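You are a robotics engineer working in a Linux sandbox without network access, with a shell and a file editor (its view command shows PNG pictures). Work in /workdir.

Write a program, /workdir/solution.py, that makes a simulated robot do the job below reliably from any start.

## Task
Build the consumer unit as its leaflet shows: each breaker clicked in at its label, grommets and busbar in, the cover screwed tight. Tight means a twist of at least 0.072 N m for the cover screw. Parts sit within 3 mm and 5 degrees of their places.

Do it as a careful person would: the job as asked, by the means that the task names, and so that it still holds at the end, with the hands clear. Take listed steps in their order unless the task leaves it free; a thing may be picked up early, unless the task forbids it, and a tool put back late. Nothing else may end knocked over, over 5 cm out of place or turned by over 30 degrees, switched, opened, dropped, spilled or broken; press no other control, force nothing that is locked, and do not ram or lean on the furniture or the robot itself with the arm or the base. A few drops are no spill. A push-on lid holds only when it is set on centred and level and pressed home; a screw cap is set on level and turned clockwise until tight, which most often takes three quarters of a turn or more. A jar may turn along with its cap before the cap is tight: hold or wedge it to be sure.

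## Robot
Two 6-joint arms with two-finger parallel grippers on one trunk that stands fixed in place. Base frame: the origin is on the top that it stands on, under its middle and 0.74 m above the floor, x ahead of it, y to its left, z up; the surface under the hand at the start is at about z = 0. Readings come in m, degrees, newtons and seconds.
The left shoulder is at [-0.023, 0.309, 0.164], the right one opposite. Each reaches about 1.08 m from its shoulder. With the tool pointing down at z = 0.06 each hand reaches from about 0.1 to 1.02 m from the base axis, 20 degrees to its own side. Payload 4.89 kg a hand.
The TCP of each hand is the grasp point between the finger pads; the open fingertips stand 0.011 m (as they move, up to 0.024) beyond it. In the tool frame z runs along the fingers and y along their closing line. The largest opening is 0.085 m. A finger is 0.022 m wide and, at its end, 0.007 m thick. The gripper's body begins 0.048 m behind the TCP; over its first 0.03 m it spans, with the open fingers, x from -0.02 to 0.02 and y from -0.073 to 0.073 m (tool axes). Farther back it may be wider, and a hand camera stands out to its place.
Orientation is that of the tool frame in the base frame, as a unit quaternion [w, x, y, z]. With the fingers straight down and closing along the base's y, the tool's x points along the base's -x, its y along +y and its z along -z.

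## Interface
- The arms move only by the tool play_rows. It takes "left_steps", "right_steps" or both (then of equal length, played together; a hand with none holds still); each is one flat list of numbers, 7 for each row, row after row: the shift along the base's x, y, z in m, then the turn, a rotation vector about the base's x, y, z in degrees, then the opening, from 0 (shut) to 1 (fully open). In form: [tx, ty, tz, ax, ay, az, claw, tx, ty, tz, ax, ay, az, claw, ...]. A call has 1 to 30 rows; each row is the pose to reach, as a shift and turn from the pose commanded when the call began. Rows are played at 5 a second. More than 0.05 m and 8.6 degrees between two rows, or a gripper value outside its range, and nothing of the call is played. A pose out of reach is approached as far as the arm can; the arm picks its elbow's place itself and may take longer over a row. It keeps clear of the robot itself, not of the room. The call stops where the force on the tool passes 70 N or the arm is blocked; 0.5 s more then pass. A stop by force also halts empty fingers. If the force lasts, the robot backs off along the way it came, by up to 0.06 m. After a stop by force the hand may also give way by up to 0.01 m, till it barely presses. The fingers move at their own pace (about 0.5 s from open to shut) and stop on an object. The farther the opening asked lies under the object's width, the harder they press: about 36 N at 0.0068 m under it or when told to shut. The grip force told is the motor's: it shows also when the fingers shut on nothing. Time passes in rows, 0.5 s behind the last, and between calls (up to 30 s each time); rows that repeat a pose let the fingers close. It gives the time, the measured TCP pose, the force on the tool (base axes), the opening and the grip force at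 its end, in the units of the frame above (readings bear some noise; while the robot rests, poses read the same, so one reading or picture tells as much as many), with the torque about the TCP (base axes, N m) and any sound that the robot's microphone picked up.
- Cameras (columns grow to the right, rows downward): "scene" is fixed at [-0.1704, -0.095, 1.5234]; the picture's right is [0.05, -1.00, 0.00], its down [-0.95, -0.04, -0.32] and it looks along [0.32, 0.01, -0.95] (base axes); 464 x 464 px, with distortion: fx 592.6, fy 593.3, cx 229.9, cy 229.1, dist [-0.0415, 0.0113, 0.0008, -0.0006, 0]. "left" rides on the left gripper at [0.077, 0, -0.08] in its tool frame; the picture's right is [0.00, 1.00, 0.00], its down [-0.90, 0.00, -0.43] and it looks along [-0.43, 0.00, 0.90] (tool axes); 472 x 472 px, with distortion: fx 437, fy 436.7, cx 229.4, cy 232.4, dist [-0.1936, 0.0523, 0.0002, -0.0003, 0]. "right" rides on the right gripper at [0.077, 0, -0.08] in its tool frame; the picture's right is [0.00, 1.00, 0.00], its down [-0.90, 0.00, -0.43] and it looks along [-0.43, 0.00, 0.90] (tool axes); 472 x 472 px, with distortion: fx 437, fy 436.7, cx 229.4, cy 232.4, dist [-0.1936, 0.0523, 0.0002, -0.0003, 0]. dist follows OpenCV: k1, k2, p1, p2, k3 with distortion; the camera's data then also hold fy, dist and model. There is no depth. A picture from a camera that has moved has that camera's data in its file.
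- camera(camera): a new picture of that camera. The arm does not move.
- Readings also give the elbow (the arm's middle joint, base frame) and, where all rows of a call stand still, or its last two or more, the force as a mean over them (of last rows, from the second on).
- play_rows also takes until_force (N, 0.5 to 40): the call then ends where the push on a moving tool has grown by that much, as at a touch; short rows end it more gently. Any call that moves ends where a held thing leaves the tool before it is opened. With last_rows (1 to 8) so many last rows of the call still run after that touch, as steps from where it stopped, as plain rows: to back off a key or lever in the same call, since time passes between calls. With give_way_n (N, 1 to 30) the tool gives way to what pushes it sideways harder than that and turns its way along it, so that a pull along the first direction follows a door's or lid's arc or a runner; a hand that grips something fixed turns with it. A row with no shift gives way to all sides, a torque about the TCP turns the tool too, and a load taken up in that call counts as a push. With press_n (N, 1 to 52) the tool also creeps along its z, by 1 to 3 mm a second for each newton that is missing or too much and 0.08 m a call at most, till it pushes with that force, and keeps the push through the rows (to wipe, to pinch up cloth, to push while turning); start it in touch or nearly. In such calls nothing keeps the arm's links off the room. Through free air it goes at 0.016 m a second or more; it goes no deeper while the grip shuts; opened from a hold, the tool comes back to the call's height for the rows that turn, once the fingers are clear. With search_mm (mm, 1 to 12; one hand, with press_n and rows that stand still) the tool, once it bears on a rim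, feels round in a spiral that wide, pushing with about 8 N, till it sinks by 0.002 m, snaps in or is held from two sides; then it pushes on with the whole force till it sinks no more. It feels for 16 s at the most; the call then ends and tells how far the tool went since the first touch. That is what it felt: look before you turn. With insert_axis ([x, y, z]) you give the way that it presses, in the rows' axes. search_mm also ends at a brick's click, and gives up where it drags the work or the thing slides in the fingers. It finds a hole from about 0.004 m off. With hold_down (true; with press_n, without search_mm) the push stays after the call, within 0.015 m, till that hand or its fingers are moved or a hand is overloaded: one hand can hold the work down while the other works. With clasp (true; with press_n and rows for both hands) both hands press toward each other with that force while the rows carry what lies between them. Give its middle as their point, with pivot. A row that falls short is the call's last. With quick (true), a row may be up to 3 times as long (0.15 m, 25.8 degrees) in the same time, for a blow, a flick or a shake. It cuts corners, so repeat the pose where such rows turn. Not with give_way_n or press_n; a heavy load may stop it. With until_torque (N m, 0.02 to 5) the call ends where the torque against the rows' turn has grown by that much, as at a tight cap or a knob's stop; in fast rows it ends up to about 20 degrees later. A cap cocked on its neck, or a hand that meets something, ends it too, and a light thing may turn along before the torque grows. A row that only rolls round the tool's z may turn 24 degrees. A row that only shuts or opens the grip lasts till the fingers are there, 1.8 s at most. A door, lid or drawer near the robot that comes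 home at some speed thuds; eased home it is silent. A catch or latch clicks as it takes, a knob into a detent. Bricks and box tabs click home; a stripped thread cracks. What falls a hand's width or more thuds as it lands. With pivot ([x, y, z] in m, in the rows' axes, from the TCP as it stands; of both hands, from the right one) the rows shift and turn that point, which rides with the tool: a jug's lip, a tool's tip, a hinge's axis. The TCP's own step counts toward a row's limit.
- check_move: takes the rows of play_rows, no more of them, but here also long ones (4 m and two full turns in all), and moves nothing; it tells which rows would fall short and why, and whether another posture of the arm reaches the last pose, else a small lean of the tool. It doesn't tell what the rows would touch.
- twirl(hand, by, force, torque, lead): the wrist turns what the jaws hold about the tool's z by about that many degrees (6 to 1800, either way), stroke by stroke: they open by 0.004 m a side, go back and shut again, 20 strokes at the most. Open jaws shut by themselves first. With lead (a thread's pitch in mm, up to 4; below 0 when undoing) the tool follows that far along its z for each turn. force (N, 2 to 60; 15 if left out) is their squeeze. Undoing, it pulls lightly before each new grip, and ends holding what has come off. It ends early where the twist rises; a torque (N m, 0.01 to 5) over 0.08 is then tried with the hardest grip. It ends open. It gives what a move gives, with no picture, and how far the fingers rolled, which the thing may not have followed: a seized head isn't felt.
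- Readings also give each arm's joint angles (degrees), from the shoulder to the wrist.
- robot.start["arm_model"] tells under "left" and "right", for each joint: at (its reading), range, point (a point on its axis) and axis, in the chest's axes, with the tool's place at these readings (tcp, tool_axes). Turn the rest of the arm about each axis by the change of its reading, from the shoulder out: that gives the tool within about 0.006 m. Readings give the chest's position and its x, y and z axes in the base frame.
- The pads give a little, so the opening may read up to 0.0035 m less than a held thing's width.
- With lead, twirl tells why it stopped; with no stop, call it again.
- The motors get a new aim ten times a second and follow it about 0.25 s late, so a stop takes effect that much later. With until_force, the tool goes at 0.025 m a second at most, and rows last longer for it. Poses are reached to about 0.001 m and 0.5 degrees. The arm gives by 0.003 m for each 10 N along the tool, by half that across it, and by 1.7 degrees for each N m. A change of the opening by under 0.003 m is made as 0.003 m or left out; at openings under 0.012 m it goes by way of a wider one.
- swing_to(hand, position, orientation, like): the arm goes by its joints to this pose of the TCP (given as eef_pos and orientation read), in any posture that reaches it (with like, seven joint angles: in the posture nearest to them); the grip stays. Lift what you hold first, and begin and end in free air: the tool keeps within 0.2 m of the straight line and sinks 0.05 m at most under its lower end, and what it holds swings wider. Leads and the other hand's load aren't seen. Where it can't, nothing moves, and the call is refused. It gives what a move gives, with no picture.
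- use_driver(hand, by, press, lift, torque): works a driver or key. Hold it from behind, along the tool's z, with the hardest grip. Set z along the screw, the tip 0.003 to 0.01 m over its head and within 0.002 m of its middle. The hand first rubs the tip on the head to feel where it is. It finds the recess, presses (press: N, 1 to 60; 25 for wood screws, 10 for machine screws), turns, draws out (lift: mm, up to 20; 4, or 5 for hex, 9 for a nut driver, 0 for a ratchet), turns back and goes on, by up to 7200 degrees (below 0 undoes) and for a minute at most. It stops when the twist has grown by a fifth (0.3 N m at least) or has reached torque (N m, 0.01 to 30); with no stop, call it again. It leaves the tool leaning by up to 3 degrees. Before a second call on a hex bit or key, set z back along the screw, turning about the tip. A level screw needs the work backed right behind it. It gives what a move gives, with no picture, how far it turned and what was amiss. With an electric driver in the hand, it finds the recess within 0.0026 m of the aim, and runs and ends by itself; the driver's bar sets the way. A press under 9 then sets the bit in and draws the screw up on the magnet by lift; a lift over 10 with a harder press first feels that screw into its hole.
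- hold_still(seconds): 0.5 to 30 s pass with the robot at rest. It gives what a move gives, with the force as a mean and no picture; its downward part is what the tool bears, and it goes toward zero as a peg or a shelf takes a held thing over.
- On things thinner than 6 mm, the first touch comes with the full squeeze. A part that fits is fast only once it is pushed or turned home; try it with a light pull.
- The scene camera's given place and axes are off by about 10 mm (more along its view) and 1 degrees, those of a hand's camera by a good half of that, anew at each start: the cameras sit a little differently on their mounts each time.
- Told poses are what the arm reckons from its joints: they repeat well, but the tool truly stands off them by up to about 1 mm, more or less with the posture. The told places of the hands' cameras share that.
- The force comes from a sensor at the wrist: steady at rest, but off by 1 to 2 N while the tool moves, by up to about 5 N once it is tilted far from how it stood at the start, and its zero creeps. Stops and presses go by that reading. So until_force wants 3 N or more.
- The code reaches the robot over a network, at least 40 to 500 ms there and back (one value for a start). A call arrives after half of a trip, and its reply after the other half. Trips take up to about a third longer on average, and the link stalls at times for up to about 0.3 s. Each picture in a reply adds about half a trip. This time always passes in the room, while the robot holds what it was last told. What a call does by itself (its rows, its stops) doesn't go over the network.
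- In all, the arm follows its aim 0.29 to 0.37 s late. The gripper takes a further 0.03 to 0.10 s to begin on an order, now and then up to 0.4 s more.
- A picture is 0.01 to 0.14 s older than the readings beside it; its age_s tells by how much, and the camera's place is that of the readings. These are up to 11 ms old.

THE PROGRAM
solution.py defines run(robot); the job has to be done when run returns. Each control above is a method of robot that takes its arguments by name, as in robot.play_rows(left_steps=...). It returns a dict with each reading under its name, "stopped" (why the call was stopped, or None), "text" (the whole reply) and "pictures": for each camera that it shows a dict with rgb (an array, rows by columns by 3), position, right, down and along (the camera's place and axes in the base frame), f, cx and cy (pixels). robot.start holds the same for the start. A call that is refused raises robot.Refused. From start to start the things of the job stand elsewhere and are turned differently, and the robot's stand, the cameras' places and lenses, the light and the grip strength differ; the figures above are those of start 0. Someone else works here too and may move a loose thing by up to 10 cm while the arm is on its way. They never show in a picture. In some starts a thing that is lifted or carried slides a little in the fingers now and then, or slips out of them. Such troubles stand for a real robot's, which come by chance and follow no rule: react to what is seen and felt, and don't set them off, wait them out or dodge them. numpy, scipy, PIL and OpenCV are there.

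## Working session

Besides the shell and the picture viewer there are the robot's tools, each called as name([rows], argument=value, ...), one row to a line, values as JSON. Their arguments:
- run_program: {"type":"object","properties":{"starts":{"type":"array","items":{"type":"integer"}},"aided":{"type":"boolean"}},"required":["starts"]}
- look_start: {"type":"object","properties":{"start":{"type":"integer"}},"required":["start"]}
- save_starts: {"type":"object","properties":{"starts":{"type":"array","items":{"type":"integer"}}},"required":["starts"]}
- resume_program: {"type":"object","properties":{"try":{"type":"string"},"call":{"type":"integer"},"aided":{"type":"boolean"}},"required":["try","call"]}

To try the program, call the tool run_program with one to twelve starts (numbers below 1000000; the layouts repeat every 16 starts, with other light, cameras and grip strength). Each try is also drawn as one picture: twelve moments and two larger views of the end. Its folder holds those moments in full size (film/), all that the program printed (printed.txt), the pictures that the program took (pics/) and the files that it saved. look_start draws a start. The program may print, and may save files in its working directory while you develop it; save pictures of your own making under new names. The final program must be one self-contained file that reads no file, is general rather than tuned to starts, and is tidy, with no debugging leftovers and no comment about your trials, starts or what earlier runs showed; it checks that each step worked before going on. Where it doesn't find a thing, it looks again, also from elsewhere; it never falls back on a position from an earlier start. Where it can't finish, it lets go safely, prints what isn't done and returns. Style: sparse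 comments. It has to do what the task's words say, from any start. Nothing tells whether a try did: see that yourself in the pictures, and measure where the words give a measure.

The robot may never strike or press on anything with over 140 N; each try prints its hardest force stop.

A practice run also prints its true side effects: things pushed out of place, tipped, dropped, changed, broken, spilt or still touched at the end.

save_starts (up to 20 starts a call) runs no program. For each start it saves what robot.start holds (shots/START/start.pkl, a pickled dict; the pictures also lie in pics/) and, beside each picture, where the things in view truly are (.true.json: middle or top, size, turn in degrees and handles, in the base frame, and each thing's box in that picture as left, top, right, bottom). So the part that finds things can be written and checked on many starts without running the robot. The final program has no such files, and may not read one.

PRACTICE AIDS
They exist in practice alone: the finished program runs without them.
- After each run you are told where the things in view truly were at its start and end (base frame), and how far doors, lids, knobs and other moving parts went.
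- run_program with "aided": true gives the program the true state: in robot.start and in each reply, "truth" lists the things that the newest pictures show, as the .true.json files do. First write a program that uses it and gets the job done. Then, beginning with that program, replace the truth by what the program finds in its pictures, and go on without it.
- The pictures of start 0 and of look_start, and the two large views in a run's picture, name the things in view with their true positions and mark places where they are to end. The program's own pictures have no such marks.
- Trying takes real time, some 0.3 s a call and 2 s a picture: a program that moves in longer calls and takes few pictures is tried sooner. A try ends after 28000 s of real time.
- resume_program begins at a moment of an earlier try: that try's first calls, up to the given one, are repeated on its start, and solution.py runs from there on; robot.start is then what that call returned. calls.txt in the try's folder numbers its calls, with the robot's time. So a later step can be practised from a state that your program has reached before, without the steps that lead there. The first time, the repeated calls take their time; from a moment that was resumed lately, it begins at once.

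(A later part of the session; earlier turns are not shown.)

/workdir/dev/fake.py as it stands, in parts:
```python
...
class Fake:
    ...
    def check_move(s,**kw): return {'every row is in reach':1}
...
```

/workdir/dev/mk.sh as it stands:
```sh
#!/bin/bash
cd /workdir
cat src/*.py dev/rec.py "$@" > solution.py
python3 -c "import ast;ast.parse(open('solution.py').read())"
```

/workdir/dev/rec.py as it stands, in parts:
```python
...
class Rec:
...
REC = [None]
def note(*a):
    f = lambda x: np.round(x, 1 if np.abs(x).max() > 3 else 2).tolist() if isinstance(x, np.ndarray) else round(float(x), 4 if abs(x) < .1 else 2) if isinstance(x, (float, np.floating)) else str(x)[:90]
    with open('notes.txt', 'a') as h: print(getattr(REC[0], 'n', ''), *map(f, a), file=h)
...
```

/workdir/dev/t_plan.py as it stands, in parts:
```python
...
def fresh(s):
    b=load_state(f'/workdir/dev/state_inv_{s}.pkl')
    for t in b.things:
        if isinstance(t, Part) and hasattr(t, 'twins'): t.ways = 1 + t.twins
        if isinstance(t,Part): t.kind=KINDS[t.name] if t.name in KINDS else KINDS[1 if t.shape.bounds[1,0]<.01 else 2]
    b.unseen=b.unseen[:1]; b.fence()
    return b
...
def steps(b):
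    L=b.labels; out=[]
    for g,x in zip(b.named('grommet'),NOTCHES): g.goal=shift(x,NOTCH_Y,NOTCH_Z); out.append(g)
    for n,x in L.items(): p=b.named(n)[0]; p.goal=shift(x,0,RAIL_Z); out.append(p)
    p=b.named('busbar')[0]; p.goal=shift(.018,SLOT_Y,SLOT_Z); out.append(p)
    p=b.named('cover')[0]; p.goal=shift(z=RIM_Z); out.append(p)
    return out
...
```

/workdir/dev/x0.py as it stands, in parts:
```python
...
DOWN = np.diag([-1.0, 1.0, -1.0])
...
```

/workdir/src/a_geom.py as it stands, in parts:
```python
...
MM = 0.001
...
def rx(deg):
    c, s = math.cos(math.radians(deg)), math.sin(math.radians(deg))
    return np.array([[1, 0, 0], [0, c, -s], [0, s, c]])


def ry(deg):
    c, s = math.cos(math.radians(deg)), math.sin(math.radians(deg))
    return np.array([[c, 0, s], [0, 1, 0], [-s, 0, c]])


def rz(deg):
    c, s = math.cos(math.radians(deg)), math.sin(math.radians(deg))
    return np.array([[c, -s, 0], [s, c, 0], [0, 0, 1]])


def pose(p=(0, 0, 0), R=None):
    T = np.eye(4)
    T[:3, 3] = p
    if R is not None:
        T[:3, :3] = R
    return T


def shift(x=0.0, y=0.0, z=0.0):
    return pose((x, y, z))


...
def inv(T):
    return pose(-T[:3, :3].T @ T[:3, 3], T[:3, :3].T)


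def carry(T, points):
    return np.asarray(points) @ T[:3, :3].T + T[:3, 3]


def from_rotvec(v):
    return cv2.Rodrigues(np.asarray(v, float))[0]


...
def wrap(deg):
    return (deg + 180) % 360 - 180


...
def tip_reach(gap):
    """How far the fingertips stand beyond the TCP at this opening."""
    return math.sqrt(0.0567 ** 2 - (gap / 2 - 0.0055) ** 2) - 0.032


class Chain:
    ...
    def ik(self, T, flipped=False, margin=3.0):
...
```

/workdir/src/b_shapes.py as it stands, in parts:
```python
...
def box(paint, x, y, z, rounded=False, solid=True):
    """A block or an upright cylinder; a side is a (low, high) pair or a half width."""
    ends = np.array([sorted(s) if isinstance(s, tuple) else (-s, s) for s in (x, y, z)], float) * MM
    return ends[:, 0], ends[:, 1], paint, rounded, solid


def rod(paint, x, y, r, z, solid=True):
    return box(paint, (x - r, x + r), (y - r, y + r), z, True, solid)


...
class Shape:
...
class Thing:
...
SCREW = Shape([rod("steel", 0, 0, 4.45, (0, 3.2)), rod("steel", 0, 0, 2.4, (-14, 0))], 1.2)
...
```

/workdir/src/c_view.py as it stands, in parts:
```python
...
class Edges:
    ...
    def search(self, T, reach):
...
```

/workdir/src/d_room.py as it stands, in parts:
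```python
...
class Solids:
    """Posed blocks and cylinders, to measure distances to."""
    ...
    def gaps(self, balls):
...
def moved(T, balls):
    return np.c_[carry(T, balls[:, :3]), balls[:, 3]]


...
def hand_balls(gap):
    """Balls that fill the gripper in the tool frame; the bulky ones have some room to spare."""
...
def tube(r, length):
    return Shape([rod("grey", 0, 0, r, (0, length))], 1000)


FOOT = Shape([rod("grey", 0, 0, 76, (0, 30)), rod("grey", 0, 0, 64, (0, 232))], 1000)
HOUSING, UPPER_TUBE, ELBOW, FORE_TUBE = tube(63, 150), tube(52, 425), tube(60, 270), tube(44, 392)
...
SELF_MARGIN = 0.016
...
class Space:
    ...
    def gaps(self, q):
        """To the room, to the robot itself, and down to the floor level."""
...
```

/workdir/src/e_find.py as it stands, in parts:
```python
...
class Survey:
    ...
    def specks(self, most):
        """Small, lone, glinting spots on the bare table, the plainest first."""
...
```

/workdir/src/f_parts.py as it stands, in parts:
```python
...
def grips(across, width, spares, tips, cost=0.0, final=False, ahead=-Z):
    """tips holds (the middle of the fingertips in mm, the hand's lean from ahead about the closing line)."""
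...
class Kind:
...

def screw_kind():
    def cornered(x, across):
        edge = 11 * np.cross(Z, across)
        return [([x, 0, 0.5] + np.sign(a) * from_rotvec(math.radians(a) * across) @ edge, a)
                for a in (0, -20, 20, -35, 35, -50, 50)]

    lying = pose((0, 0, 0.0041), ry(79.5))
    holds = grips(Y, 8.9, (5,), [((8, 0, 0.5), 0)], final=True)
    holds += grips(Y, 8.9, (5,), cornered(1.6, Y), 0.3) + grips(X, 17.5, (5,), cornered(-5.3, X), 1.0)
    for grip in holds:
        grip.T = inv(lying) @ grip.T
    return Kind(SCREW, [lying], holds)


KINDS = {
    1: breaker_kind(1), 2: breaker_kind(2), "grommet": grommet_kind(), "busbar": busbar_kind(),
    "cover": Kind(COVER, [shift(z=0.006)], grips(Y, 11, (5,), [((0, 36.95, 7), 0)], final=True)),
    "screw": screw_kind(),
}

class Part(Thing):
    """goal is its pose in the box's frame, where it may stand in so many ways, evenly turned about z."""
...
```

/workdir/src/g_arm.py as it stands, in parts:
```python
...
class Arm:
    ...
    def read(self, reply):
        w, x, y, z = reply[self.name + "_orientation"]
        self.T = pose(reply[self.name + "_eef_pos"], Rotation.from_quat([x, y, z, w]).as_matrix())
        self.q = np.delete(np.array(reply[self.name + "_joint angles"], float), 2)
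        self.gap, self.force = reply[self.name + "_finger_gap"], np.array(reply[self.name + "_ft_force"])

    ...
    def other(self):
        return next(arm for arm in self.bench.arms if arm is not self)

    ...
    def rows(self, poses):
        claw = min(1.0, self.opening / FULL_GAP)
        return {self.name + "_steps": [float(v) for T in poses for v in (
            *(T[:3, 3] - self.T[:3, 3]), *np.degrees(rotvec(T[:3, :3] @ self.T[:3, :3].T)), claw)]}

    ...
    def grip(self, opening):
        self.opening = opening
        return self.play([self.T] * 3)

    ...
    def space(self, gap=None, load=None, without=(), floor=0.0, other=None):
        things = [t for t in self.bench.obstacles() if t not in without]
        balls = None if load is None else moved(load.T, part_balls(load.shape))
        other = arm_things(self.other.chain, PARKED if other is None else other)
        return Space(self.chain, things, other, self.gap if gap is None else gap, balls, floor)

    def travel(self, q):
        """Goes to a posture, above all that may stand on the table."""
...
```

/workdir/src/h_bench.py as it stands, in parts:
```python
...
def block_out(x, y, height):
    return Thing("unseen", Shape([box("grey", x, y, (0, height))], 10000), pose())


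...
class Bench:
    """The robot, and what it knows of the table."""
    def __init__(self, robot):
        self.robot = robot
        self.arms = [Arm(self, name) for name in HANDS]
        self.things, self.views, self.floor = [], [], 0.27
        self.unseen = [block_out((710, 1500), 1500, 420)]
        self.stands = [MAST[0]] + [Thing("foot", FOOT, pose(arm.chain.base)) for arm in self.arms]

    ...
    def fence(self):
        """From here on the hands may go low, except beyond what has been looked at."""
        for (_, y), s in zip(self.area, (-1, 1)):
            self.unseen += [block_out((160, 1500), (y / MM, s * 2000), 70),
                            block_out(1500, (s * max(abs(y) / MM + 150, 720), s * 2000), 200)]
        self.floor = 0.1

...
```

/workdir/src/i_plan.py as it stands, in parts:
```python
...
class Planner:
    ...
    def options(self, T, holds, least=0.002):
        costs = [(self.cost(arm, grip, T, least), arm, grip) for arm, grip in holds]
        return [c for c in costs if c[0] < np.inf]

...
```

View /workdir/v/a.png

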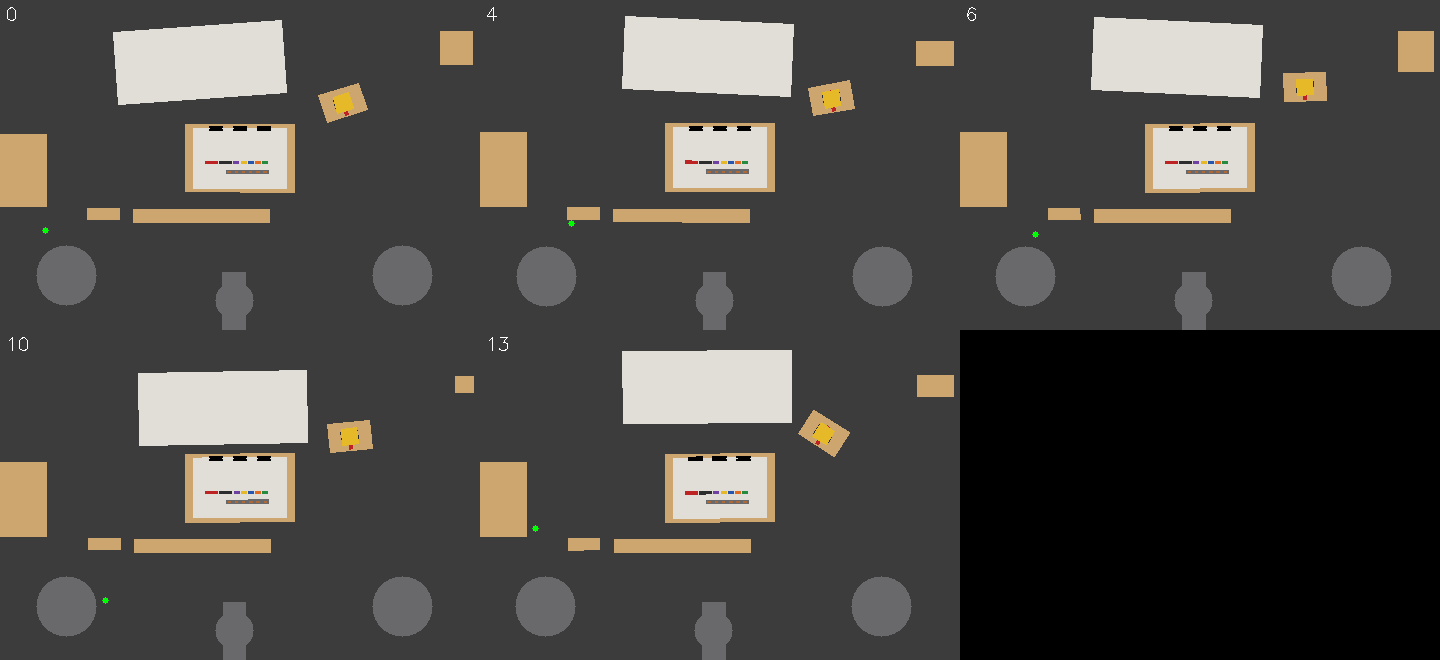

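```bash
cd /workdir/dev && cat > t_screw3.py <<'E'
from t_why import *
def tool(P,yaw,lean,roll,gap):
    R=rz(yaw)@rx(roll)@ry(lean)@DOWN
    c=np.array([11*np.sign(lean)*-1*MM if lean else 0,0,tip_reach(gap)])
    T=pose(R=R); B=moved(T,hand_balls(gap)); B0=B[B[:,3]==0]
    lo=min((carry(T,c*[s,1,1]) for s in(-1,1)),key=lambda p:p[2]) if lean else carry(T,c)
    return pose([P[0]-lo[0],P[1]-lo[1],0.0005-B0[:,2].min()],R)
for s,i in [(0,0),(4,1),(6,0),(10,0),(13,0),(12,0),(3,1)][int(sys.argv[1])::2]:
    b=fresh(s)
    for p in steps(b): p.T=b.box.T@p.goal
    P=b.specks[i]; print(s,np.round(P,3),b.arms[0].chain.limits.tolist() if s==0 else '')
    for a in b.arms:
        sp=a.space(0.019); res=[]
        for yaw in range(0,360,10):
            for lean in range(-60,61,10):
                T=tool(P,yaw,lean,0,0.019)
                way=[a.chain.ik(Q,margin=3) for Q in (T,T@shift(z=-0.05))]
                if any(q is None or q[2]<8 for q in way): continue
                g=np.array([sp.gaps(q) for q in way]).min(0)
                if g[2]<0: continue
                res.append((min(g[0],g[1]),yaw,lean,g[0],g[1],way[0][2]))
        res.sort(reverse=True)
        print('  ',a.name,sum(r[0]>0 for r in res),' '.join(f'[{r[1]},{r[2]}:{r[3]*1000:.0f}/{r[4]*1000:.0f} e{r[5]:.0f}]' for r in res[:9]),flush=True)
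E
export OMP_NUM_THREADS=1 OPENBLAS_NUM_THREADS=1; (python3 t_screw3.py 0 > o1 2>&1 &  python3 t_screw3.py 1 > o2 2>&1; wait); cat o1 o2; cat x0.py | head -60; grep -h "check_move" -r ../runs/00[3-6]*/printed.txt ../runs/00[3-6]*/calls.txt | head
```

```text
0 [0.174 0.472 0.003] [[-170.0, 170.0], [-95.0, 112.0], [2.0, 164.0], [-66.0, 273.0], [-170.0, 170.0], [-175.0, 175.0]]
   left 3 [310,50:8/10 e159] [310,60:4/12 e154] [320,60:1/13 e150] [350,30:6/-4 e160] [170,-30:6/-4 e160] [240,-30:-4/1 e158] [300,60:-4/5 e157] [320,50:-5/12 e156] [0,30:-6/4 e158]
   right 19 [310,50:8/10 e68] [340,30:7/8 e37] [160,-30:7/8 e37] [350,30:6/8 e25] [170,-30:6/8 e25] [300,50:13/5 e73] [300,40:14/2 e69] [120,-40:7/2 e69] [150,-30:1/9 e46]
6 [0.164 0.395 0.003] 
   left 4 [350,50:8/1 e149] [340,60:1/3 e144] [330,60:4/1 e144] [340,50:9/0 e149] [350,60:-0/4 e143] [0,60:-0/1 e143] [320,60:-1/-2 e145] [0,50:6/-2 e149] [350,40:15/-2 e154]
   right 4 [350,50:8/1 e52] [340,60:1/3 e63] [330,60:4/1 e74] [340,50:9/0 e64] [350,60:-0/4 e48] [0,50:6/-2 e37] [350,40:15/-2 e55] [170,-40:15/-2 e55] [330,50:12/-2 e73]
13 [0.254 0.447 0.003] 
   left 10 [280,60:7/24 e153] [270,60:7/8 e159] [290,60:5/22 e148] [280,50:4/16 e157] [300,60:3/25 e143] [290,50:2/37 e153] [310,60:2/29 e140] [320,60:1/35 e136] [330,60:1/44 e134]
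   right 28 [270,40:4/40 e77] [90,-40:4/40 e77] [270,30:2/32 e70] [90,-30:2/32 e70] [260,40:2/26 e78] [80,-40:2/26 e78] [280,40:2/52 e76] [100,-40:2/52 e76] [290,0:3/1 e32]
3 [0.124 0.319 0.003] 
   left 44 [300,50:14/13 e147] [290,60:13/14 e142] [280,60:17/12 e143] [290,50:23/11 e147] [300,40:28/11 e152] [270,60:22/10 e144] [310,40:26/9 e152] [310,50:9/12 e147] [280,50:25/9 e148]
   right 74 [300,40:20/11 e103] [310,40:26/10 e100] [120,-30:29/8 e98] [320,50:8/10 e98] [290,40:15/8 e105] [110,-40:15/8 e105] [330,50:8/8 e92] [130,-30:28/7 e95] [320,40:25/7 e95]
4 [0.192 0.356 0.003] 
   left 3 [180,-30:1/30 e154] [170,-30:0/33 e154] [350,30:0/2 e154] [170,-20:3/-0 e159] [180,-20:4/-0 e160] [190,-30:-1/21 e155] [160,-20:1/-1 e159] [160,-30:-2/35 e154] [340,30:-2/9 e154]
   right 24 [180,-10:8/21 e65] [170,-10:6/20 e66] [190,-10:5/18 e63] [180,-20:4/29 e62] [0,20:4/10 e62] [160,-10:4/18 e68] [200,-10:3/16 e61] [20,10:3/14 e61] [350,20:3/5 e66]
10 [0.074 0.322 0.003] 
   left 0 [280,60:49/-4 e145] [270,60:58/-5 e145] [290,60:44/-6 e145] [280,50:60/-7 e150] [270,50:66/-8 e150] [300,60:36/-9 e145] [290,50:57/-9 e150] [100,-40:71/-10 e155] [280,40:71/-10 e155]
   right 0 [280,40:34/-10 e107] [100,-40:34/-10 e107] [100,-30:70/-12 e101] [110,-40:29/-12 e106] [290,40:29/-12 e106] [270,40:47/-12 e107] [90,-40:47/-12 e107] [300,50:-12/-12 e107] [340,60:2/-13 e87]
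12 [0.18  0.403 0.003] 
   left 38 [350,40:12/12 e152] [170,-40:12/12 e152] [180,-40:13/11 e152] [170,-30:17/10 e157] [0,40:13/10 e152] [160,-40:12/10 e152] [340,40:12/10 e152] [180,-30:18/9 e157] [190,-40:15/8 e152]
   right 59 [350,40:12/12 e51] [170,-40:12/12 e51] [180,-40:13/11 e39] [0,40:13/11 e39] [170,-30:17/10 e53] [340,40:12/10 e60] [160,-40:12/10 e60] [180,-30:18/9 e44] [170,-20:22/9 e54]
import numpy as np, pickle, os, time
from scipy.spatial.transform import Rotation as Rot




DOWN = np.diag([-1.0, 1.0, -1.0])
def qmat(q): return Rot.from_quat([q[1], q[2], q[3], q[0]]).as_matrix()

class XX:
    def __init__(s, robot):
        s.r = robot; s.last = robot.start; s.n = 0
        s.cmd = {h: [np.array(s.last[h+'_eef_pos']), qmat(s.last[h+'_orientation']), min(1.0, s.last[h+'_finger_gap']/0.085)] for h in ('left','right')}
    def move(s, h, p=None, R=None, g=None, v=0.04, w=8.0, hold=1, verbose=False, **kw):
        p0, R0, g0 = s.cmd[h]
        p = p0 if p is None else np.array(p, float); R = R0 if R is None else R; g = g0 if g is None else g
        rv = Rot.from_matrix(R @ R0.T).as_rotvec(degrees=True)
        n = max(1, int(np.ceil(max(np.linalg.norm(p-p0)/v, np.linalg.norm(rv)/w))))
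        k = 0
        while k < n:
            m = min(n-k, 28)
            rows = [list((p-p0)*(i+1)/n) + list(rv*(i+1)/n) + [g] for i in range(m)]
            k += m
            if k == n: rows += [rows[-1]]*hold
            s.last = s.r.play_rows(**{h+'_steps': [float(x) for r in rows for x in r]}, **kw)
            if verbose: print(s.last['text'])
            if s.last['stopped']:
                print('STOPPED', s.last['stopped'])
                s.cmd[h] = [np.array(s.last[h+'_eef_pos']), qmat(s.last[h+'_orientation']), g]
                return s.last
        s.cmd[h] = [p, R, g]
        e = np.array(s.last[h+'_eef_pos'])-p
        if np.linalg.norm(e) > 0.002: print('off', h, p, e)
        return s.last
    def shot(s, h, name=None):
        r = s.r.camera(camera=h)
        pickle.dump({k: v for k, v in r.items()}, open('shot_%s.pkl' % (name or '%03d' % s.n), 'wb'))
        s.n += 1
        return r
    def look(s, h, cam, yaw, pitch, name=None):
        """camera at cam; pitch = lean of the view from straight down, toward yaw"""
        R = rz(yaw) @ ry(-(pitch-25.5)) @ DOWN
        s.move(h, np.array(cam) - R @ [0.077, 0, -0.08], R)
        return s.shot(h, name)
    def at(s, h, target, dist, yaw, pitch, name=None, up=0.0):
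        d = rz(yaw) @ ry(-(pitch+up)) @ np.array([0, 0, -1.0])
        return s.look(h, np.array(target) - d*dist, yaw, pitch, name)
2 2.8 s check_move
3 3.1 s check_move
4 3.4 s check_move
5 3.7 s check_move
6 4.0 s check_move
7 4.3 s check_move
8 4.6 s check_move
3 3.6 s check_move
4 3.7 s check_move
5 3.7 s check_move
```

```bash
cd /workdir && cat > dev/e4.py <<'E'
def tool_at(P,yaw,lean,gap):
    R=rz(yaw)@ry(lean)@DOWN
    c=np.array([11*np.sign(lean)*-1*MM if lean else 0,0,tip_reach(gap)])
    T=pose(R=R); B=moved(T,hand_balls(gap)); B0=B[B[:,3]==0]
    lo=min((carry(T,c*[s,1,1]) for s in(-1,1)),key=lambda p:p[2]) if lean else carry(T,c)
    return pose([P[0]-lo[0],P[1]-lo[1],P[2]-B0[:,2].min()],R)
def run(robot):
    r = REC[0] = Rec(robot); b = Bench(r); L,Rt=b.arms
    b.things=[]
    base=L.chain.base
    for a in (Rt,L):
        a.opening=0.019
        a.travel(a.chain.ik(pose((0.3,0.15,0.32),rz(-60)@DOWN)))
        a.grip(0.019)
        sp=a.space(0.019,other=a.other.q)
        for az,z,yaw,lean in [(-82,.0005,280,40),(-82,.0005,280,60),(-82,.0005,280,50),(-82,.0005,100,-30),(-82,.0005,280,20),(-82,.0005,280,0),(-82,.0005,190,0),(-82,.0005,340,50),(-82,.0005,340,35),(-82,.0005,310,40),(-82,.02,280,50),(-82,.05,280,50),(-82,.1,280,50),(-82,.15,280,50),(-13,.0005,350,50),(-13,.0005,350,30),(-13,.0005,310,50),(-13,.0005,170,-30)]:
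            ds=np.r_[0.17,0.15,0.14,np.arange(0.13,0.077,-0.002)]
            P=[tool_at(base+rz(az)@[d,0,z],yaw,lean,0.019) for d in ds]
            if a.chain.ik(P[0]) is None: continue
            rep=r.check_move(**a.rows(P))
            G=[sp.gaps(q)[1] if q is not None else np.nan for q in map(a.chain.ik,P)]
            note(a.name,az,z,yaw,lean,'model zero at row',next((k+1 for k,g in enumerate(G) if not g>0),None))
            with open('notes.txt','a') as h: print('    ',rep['text'][:420].replace('\n',' | '),file=h)
E
dev/mk.sh dev/e4.py
```

```text
(no output)
```

run_program(starts=[10], aided=true)

```text
start 10: the program ran to its end; ended at 28 s after 40 calls; force stops 0; side effects: none; picture: runs/011_start10/film.png
truly, at the start (base frame, m): comb busbar middle [0.16, -0.05, 0.014], turned 83.0 degrees; cable grommet middle [0.12, 0.23, 0.015], turned 90.0 degrees; cable grommet middle [0.11, 0.147, 0.015], turned 113.0 degrees; cable grommet middle [0.247, 0.092, 0.015], turned -47.0 degrees; consumer unit cover middle [0.341, 0.286, 0.013], turned -90.0 degrees; main switch middle [0.09, -0.161, 0.018], turned -116.0 degrees; earth leakage breaker middle [0.252, -0.164, 0.041], turned -163.0 degrees; hob breaker middle [0.387, -0.206, 0.041], turned -110.0 degrees; socket breaker middle [0.396, -0.415, 0.041], turned -59.0 degrees; fan breaker middle [0.342, -0.299, 0.041], turned -92.0 degrees; lighting breaker middle [0.266, -0.253, 0.041], turned -101.0 degrees; blanking piece middle [0.266, -0.397, 0.036], turned -78.0 degrees; electric cross screwdriver middle [0.482, -0.29, 0.159], turned -84.0 degrees; way bar (green end pushed in: it drives in; red: o middle [0.478, -0.291, 0.108], slid to 0.005 (shut -0.005, open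 0.005); consumer unit leaflet middle [0.561, 0.027, 0.133], turned -89.0 degrees; electric cross screwdriver shaft middle [0.483, -0.29, 0.055], turned to 0.0 degrees (shut 0.0, open 360.0)
truly, at the end (base frame, m): comb busbar middle [0.16, -0.05, 0.014], turned 83.0 degrees; cable grommet middle [0.12, 0.23, 0.015], turned 90.0 degrees; cable grommet middle [0.11, 0.147, 0.015], turned 113.0 degrees; cable grommet middle [0.247, 0.092, 0.015], turned -47.0 degrees; consumer unit cover middle [0.341, 0.286, 0.013], turned -90.0 degrees; main switch middle [0.09, -0.161, 0.018], turned -116.0 degrees; earth leakage breaker middle [0.252, -0.164, 0.041], turned -163.0 degrees; oven breaker middle [0.189, -0.317, 0.041], turned -96.0 degrees; hob breaker middle [0.387, -0.206, 0.041], turned -110.0 degrees; socket breaker middle [0.396, -0.415, 0.041], turned -59.0 degrees; fan breaker middle [0.342, -0.299, 0.041], turned -92.0 degrees; lighting breaker middle [0.266, -0.253, 0.041], turned -101.0 degrees; blanking piece middle [0.266, -0.397, 0.036], turned -78.0 degrees; cover screw middle [0.071, 0.319, 0.003], turned 160.0 degrees; cover screw middle [0.158, 0.333, 0.004], turned 148.0 degrees; consumer unit leaflet middle [0.561, 0.027, 0.133], turned -89.0 degrees
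truly, parts that move: way bar (green end pushed in: it drives in; red: o slides from -5 (shut) to 5 (open) mm: 5 at the start, 5 to 5 on the way, 5 at the end; electric cross screwdriver shaft turns from 0 (shut) to 360 (open) degrees: 0 at the start, 0 to 0 on the way, 0 at the end
```

```bash
cd /workdir && cut -c1-330 runs/011_start10/notes.txt
```

```text
4 right -82 0.0005 280 40 model zero at row 1
     right hand would fall short: row 22, 23, 24, 25, 26, 27, 28, 29, 30 (row 22: the arm would meet the robot's body; short by 0.004 m and 0.0 degrees; no clear posture reaches the last pose from here)
5 right -82 0.0005 280 60 model zero at row 1
     right hand would fall short: row 28, 29, 30 (row 28: the arm would meet the robot's body; short by 0.005 m and 0.0 degrees; no clear posture reaches the last pose from here)
6 right -82 0.0005 280 50 model zero at row 1
     right hand would fall short: row 24, 25, 26, 27, 28, 29, 30 (row 24: the arm would meet the robot's body; short by 0.003 m and 0.0 degrees; no clear posture reaches the last pose from here)
7 right -82 0.0005 100 -30 model zero at row 14
     right hand would fall short: row 19, 20, 21, 22, 23, 24, 25, 26, 27, 28, 29, 30 (row 19: the arm would meet the robot's body; short by 0.003 m and 0.0 degrees; no clear posture reaches the last pose from here)
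8 right -82 0.0005 280 20 model zero at row 3
     right hand would fall short: row 4, 5, 6, 7, 8, 9, 10, 11, 12, 13, 14, 15, 16, 17, 18, 19, 20, 21, 22, 23, 24, 25, 26, 27, 28, 29, 30 (row 4: the arm would meet the other arm; short by 0.009 m and 0.0 degrees; no clear posture reaches the last pose from here)
9 right -82 0.0005 280 0 model zero at row 1
     right hand would fall short: row 1, 2, 3, 4, 5, 6, 7, 8, 9, 10, 11, 12, 13, 14, 15, 16, 17, 18, 19, 20, 21, 22, 23, 24, 25, 26, 27, 28, 29, 30 (row 1: the arm would meet the other arm; short by 0.022 m and 1.0 degrees; no clear posture reaches the last pose from here)
10 right -82 0.0005 190 0 model zero at row 3
     right hand would fall short: row 1, 2, 3, 4, 5, 6, 7, 8, 9, 10, 11, 12, 13, 14, 15, 16, 17, 18, 19, 20, 21, 22, 23, 24, 25, 26, 27, 28, 29, 30 (row 1: joint 6 at its end (1 is at the shoulder); short by 0.205 m and 60.0 degrees; no clear posture reaches the last pose from here)
11 right -82 0.0005 340 50 model zero at row 13
     right hand would fall short: row 11, 12, 13, 14, 15, 16, 17, 18, 19, 20, 21, 22, 23, 24, 25, 26, 27, 28, 29, 30 (row 11: the arm would meet the robot's body; short by 0.005 m and 0.0 degrees; no clear posture reaches the last pose from here)
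12 right -82 0.0005 340 35 model zero at row 12
     right hand would fall short: row 6, 7, 8, 9, 10, 11, 12, 13, 14, 15, 16, 17, 18, 19, 20, 21, 22, 23, 24, 25, 26, 27, 28, 29, 30 (row 6: the arm would meet the robot's body; short by 0.004 m and 0.0 degrees; no clear posture reaches the last pose from here)
13 right -82 0.0005 310 40 model zero at row 12
     right hand would fall short: row 18, 19, 20, 21, 22, 23, 24, 25, 26, 27, 28, 29, 30 (row 18: the arm would meet the robot's body; short by 0.004 m and 0.0 degrees; no clear posture reaches the last pose from here)
14 right -82 0.02 280 50 model zero at row 1
     right hand would fall short: row 16, 17, 18, 19, 20, 21, 22, 23, 24, 25, 26, 27, 28, 29, 30 (row 16: the arm would meet the robot's body; short by 0.004 m and 0.0 degrees; no clear posture reaches the last pose from here)
15 right -82 0.05 280 50 model zero at row 1
     right hand would fall short: row 16, 17, 18, 19, 20, 21, 22, 23, 24, 25, 26, 27, 28, 29, 30 (row 16: the arm would meet the robot's body; short by 0.004 m and 0.0 degrees; no clear posture reaches the last pose from here)
16 right -82 0.1 280 50 model zero at row 23
     right hand would fall short: row 26, 27, 28, 29, 30 (row 26: the arm would meet the other arm; short by 0.003 m and 0.0 degrees; no clear posture reaches the last pose from here)
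17 right -82 0.15 280 50 model zero at row 23
     right hand would fall short: row 25, 26, 27, 28, 29, 30 (row 25: the arm would meet the other arm; short by 0.005 m and 0.0 degrees; no clear posture reaches the last pose from here)
18 right -13 0.0005 350 50 model zero at row 16
     right hand would fall short: row 23, 24, 25, 26, 27, 28, 29, 30 (row 23: the arm would meet the robot's body; short by 0.004 m and 0.0 degrees; no clear posture reaches the last pose from here)
19 right -13 0.0005 350 30 model zero at row 10
     right hand would fall short: row 18, 19, 20, 21, 22, 23, 24, 25, 26, 27, 28, 29, 30 (row 18: the arm would meet the other arm; short by 0.004 m and 0.0 degrees; no clear posture reaches the last pose from here)
20 right -13 0.0005 310 50 model zero at row 13
     right hand would fall short: row 23, 24, 25, 26, 27, 28, 29, 30 (row 23: the arm would meet the robot's body; short by 0.004 m and 0.0 degrees; no clear posture reaches the last pose from here)
21 right -13 0.0005 170 -30 model zero at row 14
     right hand would fall short: row 1, 2, 3, 4, 5, 6, 7, 8, 9, 10, 11, 12, 13, 14, 15, 16, 17, 18, 19, 20, 21, 22, 23, 24, 25, 26, 27, 28, 29, 30 (row 1: joint 6 at its end (1 is at the shoulder); short by 0.206 m and 72.0 degrees; no clear posture reaches the last pose from here)
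25 left -82 0.0005 280 40 model zero at row 15
     left hand would fall short: row 22, 23, 24, 25, 26, 27, 28, 29, 30 (row 22: the arm would meet the robot's body; short by 0.004 m and 0.0 degrees; no clear posture reaches the last pose from here)
26 left -82 0.0005 280 60 model zero at row 18
     left hand would fall short: row 28, 29, 30 (row 28: the arm would meet the robot's body; short by 0.003 m and 0.0 degrees; no clear posture reaches the last pose from here)
27 left -82 0.0005 280 50 model zero at row 16
     left hand would fall short: row 25, 26, 27, 28, 29, 30 (row 25: the arm would meet the robot's body; short by 0.004 m and 0.0 degrees; no clear posture reaches the last pose from here)
28 left -82 0.0005 100 -30 model zero at row 14
     left hand would fall short: row 17, 18, 19, 20, 21, 22, 23, 24, 25, 26, 27, 28, 29, 30 (row 17: the arm would meet the robot's body; short by 0.004 m and 0.0 degrees; no clear posture reaches the last pose from here)
29 left -82 0.0005 280 20 model zero at row 2
     left hand would fall short: row 3, 4, 5, 6, 7, 8, 9, 10, 11, 12, 13, 14, 15, 16, 17, 18, 19, 20, 21, 22, 23, 24, 25, 26, 27, 28, 29, 30 (row 3: the arm would meet the robot's body; short by 0.013 m and 0.0 degrees; no clear posture reaches the last pose from here)
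30 left -82 0.0005 340 50 model zero at row 3
     left hand would fall short: row 3, 4, 5, 6, 7, 8, 9, 10, 11, 12, 13, 14, 15, 16, 17, 18, 19, 20, 21, 22, 23, 24, 25, 26, 27, 28, 29, 30 (row 3: the arm would meet the robot's body; short by 0.004 m and 0.0 degrees; no clear posture reaches the last pose from here)
31 left -82 0.0005 340 35 model zero at row 1
     left hand would fall short: row 1, 2, 3, 4, 5, 6, 7, 8, 9, 10, 11, 12, 13, 14, 15, 16, 17, 18, 19, 20, 21, 22, 23, 24, 25, 26, 27, 28, 29, 30 (row 1: the arm would meet the robot's body; short by 0.028 m and 4.0 degrees; no clear posture reaches the last pose from here)
32 left -82 0.0005 310 40 model zero at row 4
     left hand would fall short: row 8, 9, 10, 11, 12, 13, 14, 15, 16, 17, 18, 19, 20, 21, 22, 23, 24, 25, 26, 27, 28, 29, 30 (row 8: the arm would meet the robot's body; short by 0.004 m and 0.0 degrees; no clear posture reaches the last pose from here)
33 left -82 0.02 280 50 model zero at row 17
     left hand would fall short: row 16, 17, 18, 19, 20, 21, 22, 23, 24, 25, 26, 27, 28, 29, 30 (row 16: the arm would meet the robot's body; short by 0.004 m and 0.0 degrees; no clear posture reaches the last pose from here)
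34 left -82 0.05 280 50 model zero at row 23
     left hand would fall short: row 16, 17, 18, 19, 20, 21, 22, 23, 24, 25, 26, 27, 28, 29, 30 (row 16: the arm would meet the robot's body; short by 0.004 m and 0.0 degrees; no clear posture reaches the last pose from here)
35 left -82 0.1 280 50 model zero at row 23
     left hand would fall short: row 25, 26, 27, 28, 29, 30 (row 25: the arm would meet the robot's body; short by 0.005 m and 0.0 degrees; no clear posture reaches the last pose from here)
36 left -82 0.15 280 50 model zero at row 14
     left hand would fall short: row 19, 20, 21, 22, 23, 24, 25, 26, 27, 28, 29, 30 (row 19: the arm would meet the robot's body; short by 0.003 m and 0.0 degrees; no clear posture reaches the last pose from here)
37 left -13 0.0005 350 50 model zero at row 16
     left hand would fall short: row 23, 24, 25, 26, 27, 28, 29, 30 (row 23: the arm would meet the robot's body; short by 0.004 m and 0.0 degrees; no clear posture reaches the last pose from here)
38 left -13 0.0005 350 30 model zero at row 4
     left hand would fall short: row 11, 12, 13, 14, 15, 16, 17, 18, 19, 20, 21, 22, 23, 24, 25, 26, 27, 28, 29, 30 (row 11: the arm would meet the robot's body; short by 0.004 m and 0.0 degrees; no clear posture reaches the last pose from here)
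39 left -13 0.0005 310 50 model zero at row 13
     left hand would fall short: row 22, 23, 24, 25, 26, 27, 28, 29, 30 (row 22: the arm would meet the robot's body; short by 0.004 m and 0.0 degrees; no clear posture reaches the last pose from here)
40 left -13 0.0005 170 -30 model zero at row 14
     left hand would fall short: row 1, 2, 3, 4, 5, 6, 7, 8, 9, 10, 11, 12, 13, 14, 15, 16, 17, 18, 19, 20, 21, 22, 23, 24, 25, 26, 27, 28, 29, 30 (row 1: joint 6 at its end (1 is at the shoulder); short by 0.071 m and 24.0 degrees; no clear posture reaches the last pose from here)
```

```bash
cd /workdir/dev && cat > t_foot.py <<'E'
from t_det import *
import re
exec(open('e4.py').read().split('def run')[0])
L=open('../runs/011_start10/notes.txt').read().split('\n'); data=[]
ds=np.r_[0.17,0.15,0.14,np.arange(0.13,0.077,-0.002)]
for a,t in zip(L[::2],L[1::2]):
    w=a.split(); m=re.search(r"\(row (\d+): the arm would meet (.*?); short by ([\d.]+)",t)
    if m and float(m[3])<0.01 and int(m[1])>3: data.append((w[1],*map(float,w[2:6]),ds[int(m[1])-1]+float(m[3]),m[2]))
base=np.array([0.06,0.42,0]); H=hand_balls(0.019); bulk=np.where(H[:,3]>0.015,0.007,0)
def err(shape):
    S=Solids([Thing('f',shape,pose(base))])
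    return np.array([(S.gaps(moved(tool_at(base+rz(az)@[d,0,z],yaw,lean,0.019),H))+bulk).min()-SELF_MARGIN for n,az,z,yaw,lean,d,w in data])/MM
body=np.array(['body' in d[-1] and not (d[0]=='left' and d[2]>.09) for d in data])
best=min(((np.abs(err(Shape([box('grey',h,h,(z0,z1))],1000))[body]).mean(),h,z0,z1) for h in range(66,86,2) for z0 in range(10,50,3) for z1 in (80,90,100,110)))
print(best); _,h,z0,z1=best
e=err(Shape([box('grey',h,h,(z0,z1)),rod("grey", 0, 0, 64, (z0, 232))],1000))
for d,x,y in zip(data,e,err(FOOT)): print(d[:5],round(d[5],3),d[6],round(x,1),round(y,1))
E
python3 t_foot.py
```

```text
(np.float64(4.456032493731361), 76, 37, 110)
('right', -82.0, 0.0005, 280.0, 40.0) 0.098 the robot's body -0.0 -10.7
('right', -82.0, 0.0005, 280.0, 60.0) 0.087 the robot's body -2.4 -15.8
('right', -82.0, 0.0005, 280.0, 50.0) 0.093 the robot's body -1.0 -13.0
('right', -82.0, 0.0005, 100.0, -30.0) 0.103 the robot's body 0.6 -7.9
('right', -82.0, 0.0005, 280.0, 20.0) 0.139 the other arm -5.4 -5.4
('right', -82.0, 0.0005, 340.0, 50.0) 0.121 the robot's body -6.5 7.7
('right', -82.0, 0.0005, 340.0, 35.0) 0.13 the robot's body -11.6 15.1
('right', -82.0, 0.0005, 310.0, 40.0) 0.106 the robot's body -4.7 -9.0
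('right', -82.0, 0.02, 280.0, 50.0) 0.11 the robot's body 0.1 5.1
('right', -82.0, 0.05, 280.0, 50.0) 0.11 the robot's body 0.1 16.0
('right', -82.0, 0.1, 280.0, 50.0) 0.089 the other arm -13.9 -4.9
('right', -82.0, 0.15, 280.0, 50.0) 0.093 the other arm -1.0 -1.0
('right', -13.0, 0.0005, 350.0, 50.0) 0.096 the robot's body -0.2 -10.2
('right', -13.0, 0.0005, 350.0, 30.0) 0.106 the other arm -13.1 -13.1
('right', -13.0, 0.0005, 310.0, 50.0) 0.096 the robot's body -16.1 -17.2
('left', -82.0, 0.0005, 280.0, 40.0) 0.098 the robot's body -0.0 -10.7
('left', -82.0, 0.0005, 280.0, 60.0) 0.085 the robot's body -3.3 -17.8
('left', -82.0, 0.0005, 280.0, 50.0) 0.092 the robot's body -1.6 -13.9
('left', -82.0, 0.0005, 100.0, -30.0) 0.108 the robot's body 5.2 -2.9
('left', -82.0, 0.0005, 310.0, 40.0) 0.126 the robot's body 15.1 11.0
('left', -82.0, 0.02, 280.0, 50.0) 0.11 the robot's body 0.1 5.1
('left', -82.0, 0.05, 280.0, 50.0) 0.11 the robot's body 0.1 16.0
('left', -82.0, 0.1, 280.0, 50.0) 0.093 the robot's body -11.5 -1.0
('left', -82.0, 0.15, 280.0, 50.0) 0.103 the robot's body 9.0 9.0
('left', -13.0, 0.0005, 350.0, 50.0) 0.096 the robot's body -0.2 -10.2
('left', -13.0, 0.0005, 350.0, 30.0) 0.12 the robot's body 0.9 0.9
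('left', -13.0, 0.0005, 310.0, 50.0) 0.098 the robot's body -14.2 -15.2
```

```bash
cd /workdir && python3 - <<'E'
s=open('src/f_parts.py').read()
a=s.index('def screw_kind'); b=s.index('KINDS = {')
s=s[:a]+'''def screw_kind():
    """In a tight place the hand leans, with a corner of the fingertips at the screw, and may be turned askew."""
    def cornered(x, across):
        edge = 11 * np.cross(Z, across)
        return [([x, 0, 0.5] + np.sign(a) * from_rotvec(math.radians(a) * across) @ edge, a)
                for a in (0, -15, 15, -30, 30, -40, 40, -50, 50, -60, 60)]

    lying = pose((0, 0, 0.0041), ry(79.5))
    holds = grips(Y, 8.9, (5,), [((8, 0, 0.5), 0)], final=True)
    for askew in (0, -15, 15, -30, 30, 90, 75, 105):
        across, side = rz(askew) @ Y, abs(askew) < 45
        holds += grips(across, 8.9 if side else 17.5, (5, 3.5), cornered(1.6 if side else -5.3, across),
                       0.3 + abs(wrap(2 * askew) if side else askew - 90) / 60 + 0.7 * (not side))
    for grip in holds:
        grip.T = inv(lying) @ grip.T
    return Kind(SCREW, [lying], holds)


'''+s[b:]
open('src/f_parts.py','w').write(s)
s=open('src/d_room.py').read()
s=s.replace('''FOOT = Shape([rod("grey", 0, 0, 76, (0, 30)), rod("grey", 0, 0, 64, (0, 232))], 1000)''','''FLANGE = tube(76, 30)
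FOOT = Shape([rod("grey", 0, 0, 76, (0, 95), solid=False), rod("grey", 0, 0, 77, (37, 95)), rod("grey", 0, 0, 62, (37, 232))], 1000)''')
open('src/d_room.py','w').write(s)
s=open('src/h_bench.py').read()
s=s.replace('''        self.unseen = [block_out((710, 1500), 1500, 420)]
''','''        self.unseen = [block_out((710, 1500), 1500, 420)] + [Thing("foot", FLANGE, pose(a.chain.base)) for a in self.arms]
''')
open('src/h_bench.py','w').write(s)
s=open('dev/t_plan.py').read()
s=s.replace("b.unseen=b.unseen[:1]; b.fence()","b.unseen=b.unseen[:1]+[Thing('foot',FLANGE,pose(a.chain.base)) for a in b.arms]; b.fence()")
open('dev/t_plan.py','w').write(s)
E
cd dev; cat > t_screw4.py <<'E'
from t_why import *
for s,i in [(0,0),(4,1),(6,0),(10,0),(13,0),(12,0),(3,1),(14,1)][int(sys.argv[1])::2]:
    b=fresh(s)
    for p in steps(b): p.T=b.box.T@p.goal
    P=b.specks[i]; o=[]; t=time.time()
    for yaw in range(0,180,20):
        p=Part('screw','screw',SCREW,pose(P*[1,1,0],rz(yaw))@shift(0.003)@KINDS['screw'].rests[0],24)
        op=Planner(b,p).options(p.T,itertools.product(b.arms,p.kind.grips))
        if op:
            c,a,g=min(op,key=lambda x:x[0]); o.append(f'{len(op)}{a.name[0]}{math.degrees(math.acos(min(1,-(p.T@g.T)[2,2]))):.0f}({c:.1f})')
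        else: o.append('NONE')
    print(s,np.round(P[:2],3),*o,'%.1f s'%((time.time()-t)/9),flush=True)
E
export OMP_NUM_THREADS=1 OPENBLAS_NUM_THREADS=1; (python3 t_screw4.py 0 > o1 2>&1 &  python3 t_screw4.py 1 > o2 2>&1; wait); cat o1 o2
```

```text
0 [0.174 0.472] NONE NONE 2l60(1.7) 8l50(1.8) 4r30(2.1) 6l30(1.9) 4r30(2.2) 6r30(1.4) 7r30(1.0) 0.4 s
6 [0.164 0.395] 16l50(0.9) 13l50(1.7) NONE NONE 4l60(2.0) NONE NONE NONE NONE 0.6 s
13 [0.254 0.447] 14l60(1.6) 9l60(1.4) 2l60(1.9) 2l60(1.7) 2l60(1.4) 2l60(1.1) 2l60(1.6) 2l60(2.1) 4r40(2.2) 0.7 s
3 [0.124 0.319] 55r50(0.5) 54l40(1.0) 44l50(1.1) 42l50(1.3) 44l50(0.9) 43l60(0.4) 36l50(0.3) 36r50(0.8) 36r50(1.1) 1.2 s
4 [0.192 0.356] NONE 1r15(2.3) NONE 2r15(2.0) 6r15(1.7) 9r15(1.9) 2r15(2.1) 12r15(1.3) 24r15(0.9) 0.7 s
10 [0.074 0.322] NONE NONE NONE NONE NONE NONE NONE NONE NONE 0.7 s
12 [0.18  0.403] 66l40(0.3) 37l50(0.7) 34l40(1.4) 50l40(1.2) 48l40(1.0) 40l50(1.1) 46l50(0.7) 54l50(0.7) 48l40(0.6) 1.0 s
14 [0.054 0.085] 100l50(0.6) 120l60(0.4) 119l0(0.3) 82l15(0.4) 58l15(0.4) 82l15(0.5) 84r30(0.5) 67r40(0.8) 60l60(1.1) 1.6 s
```

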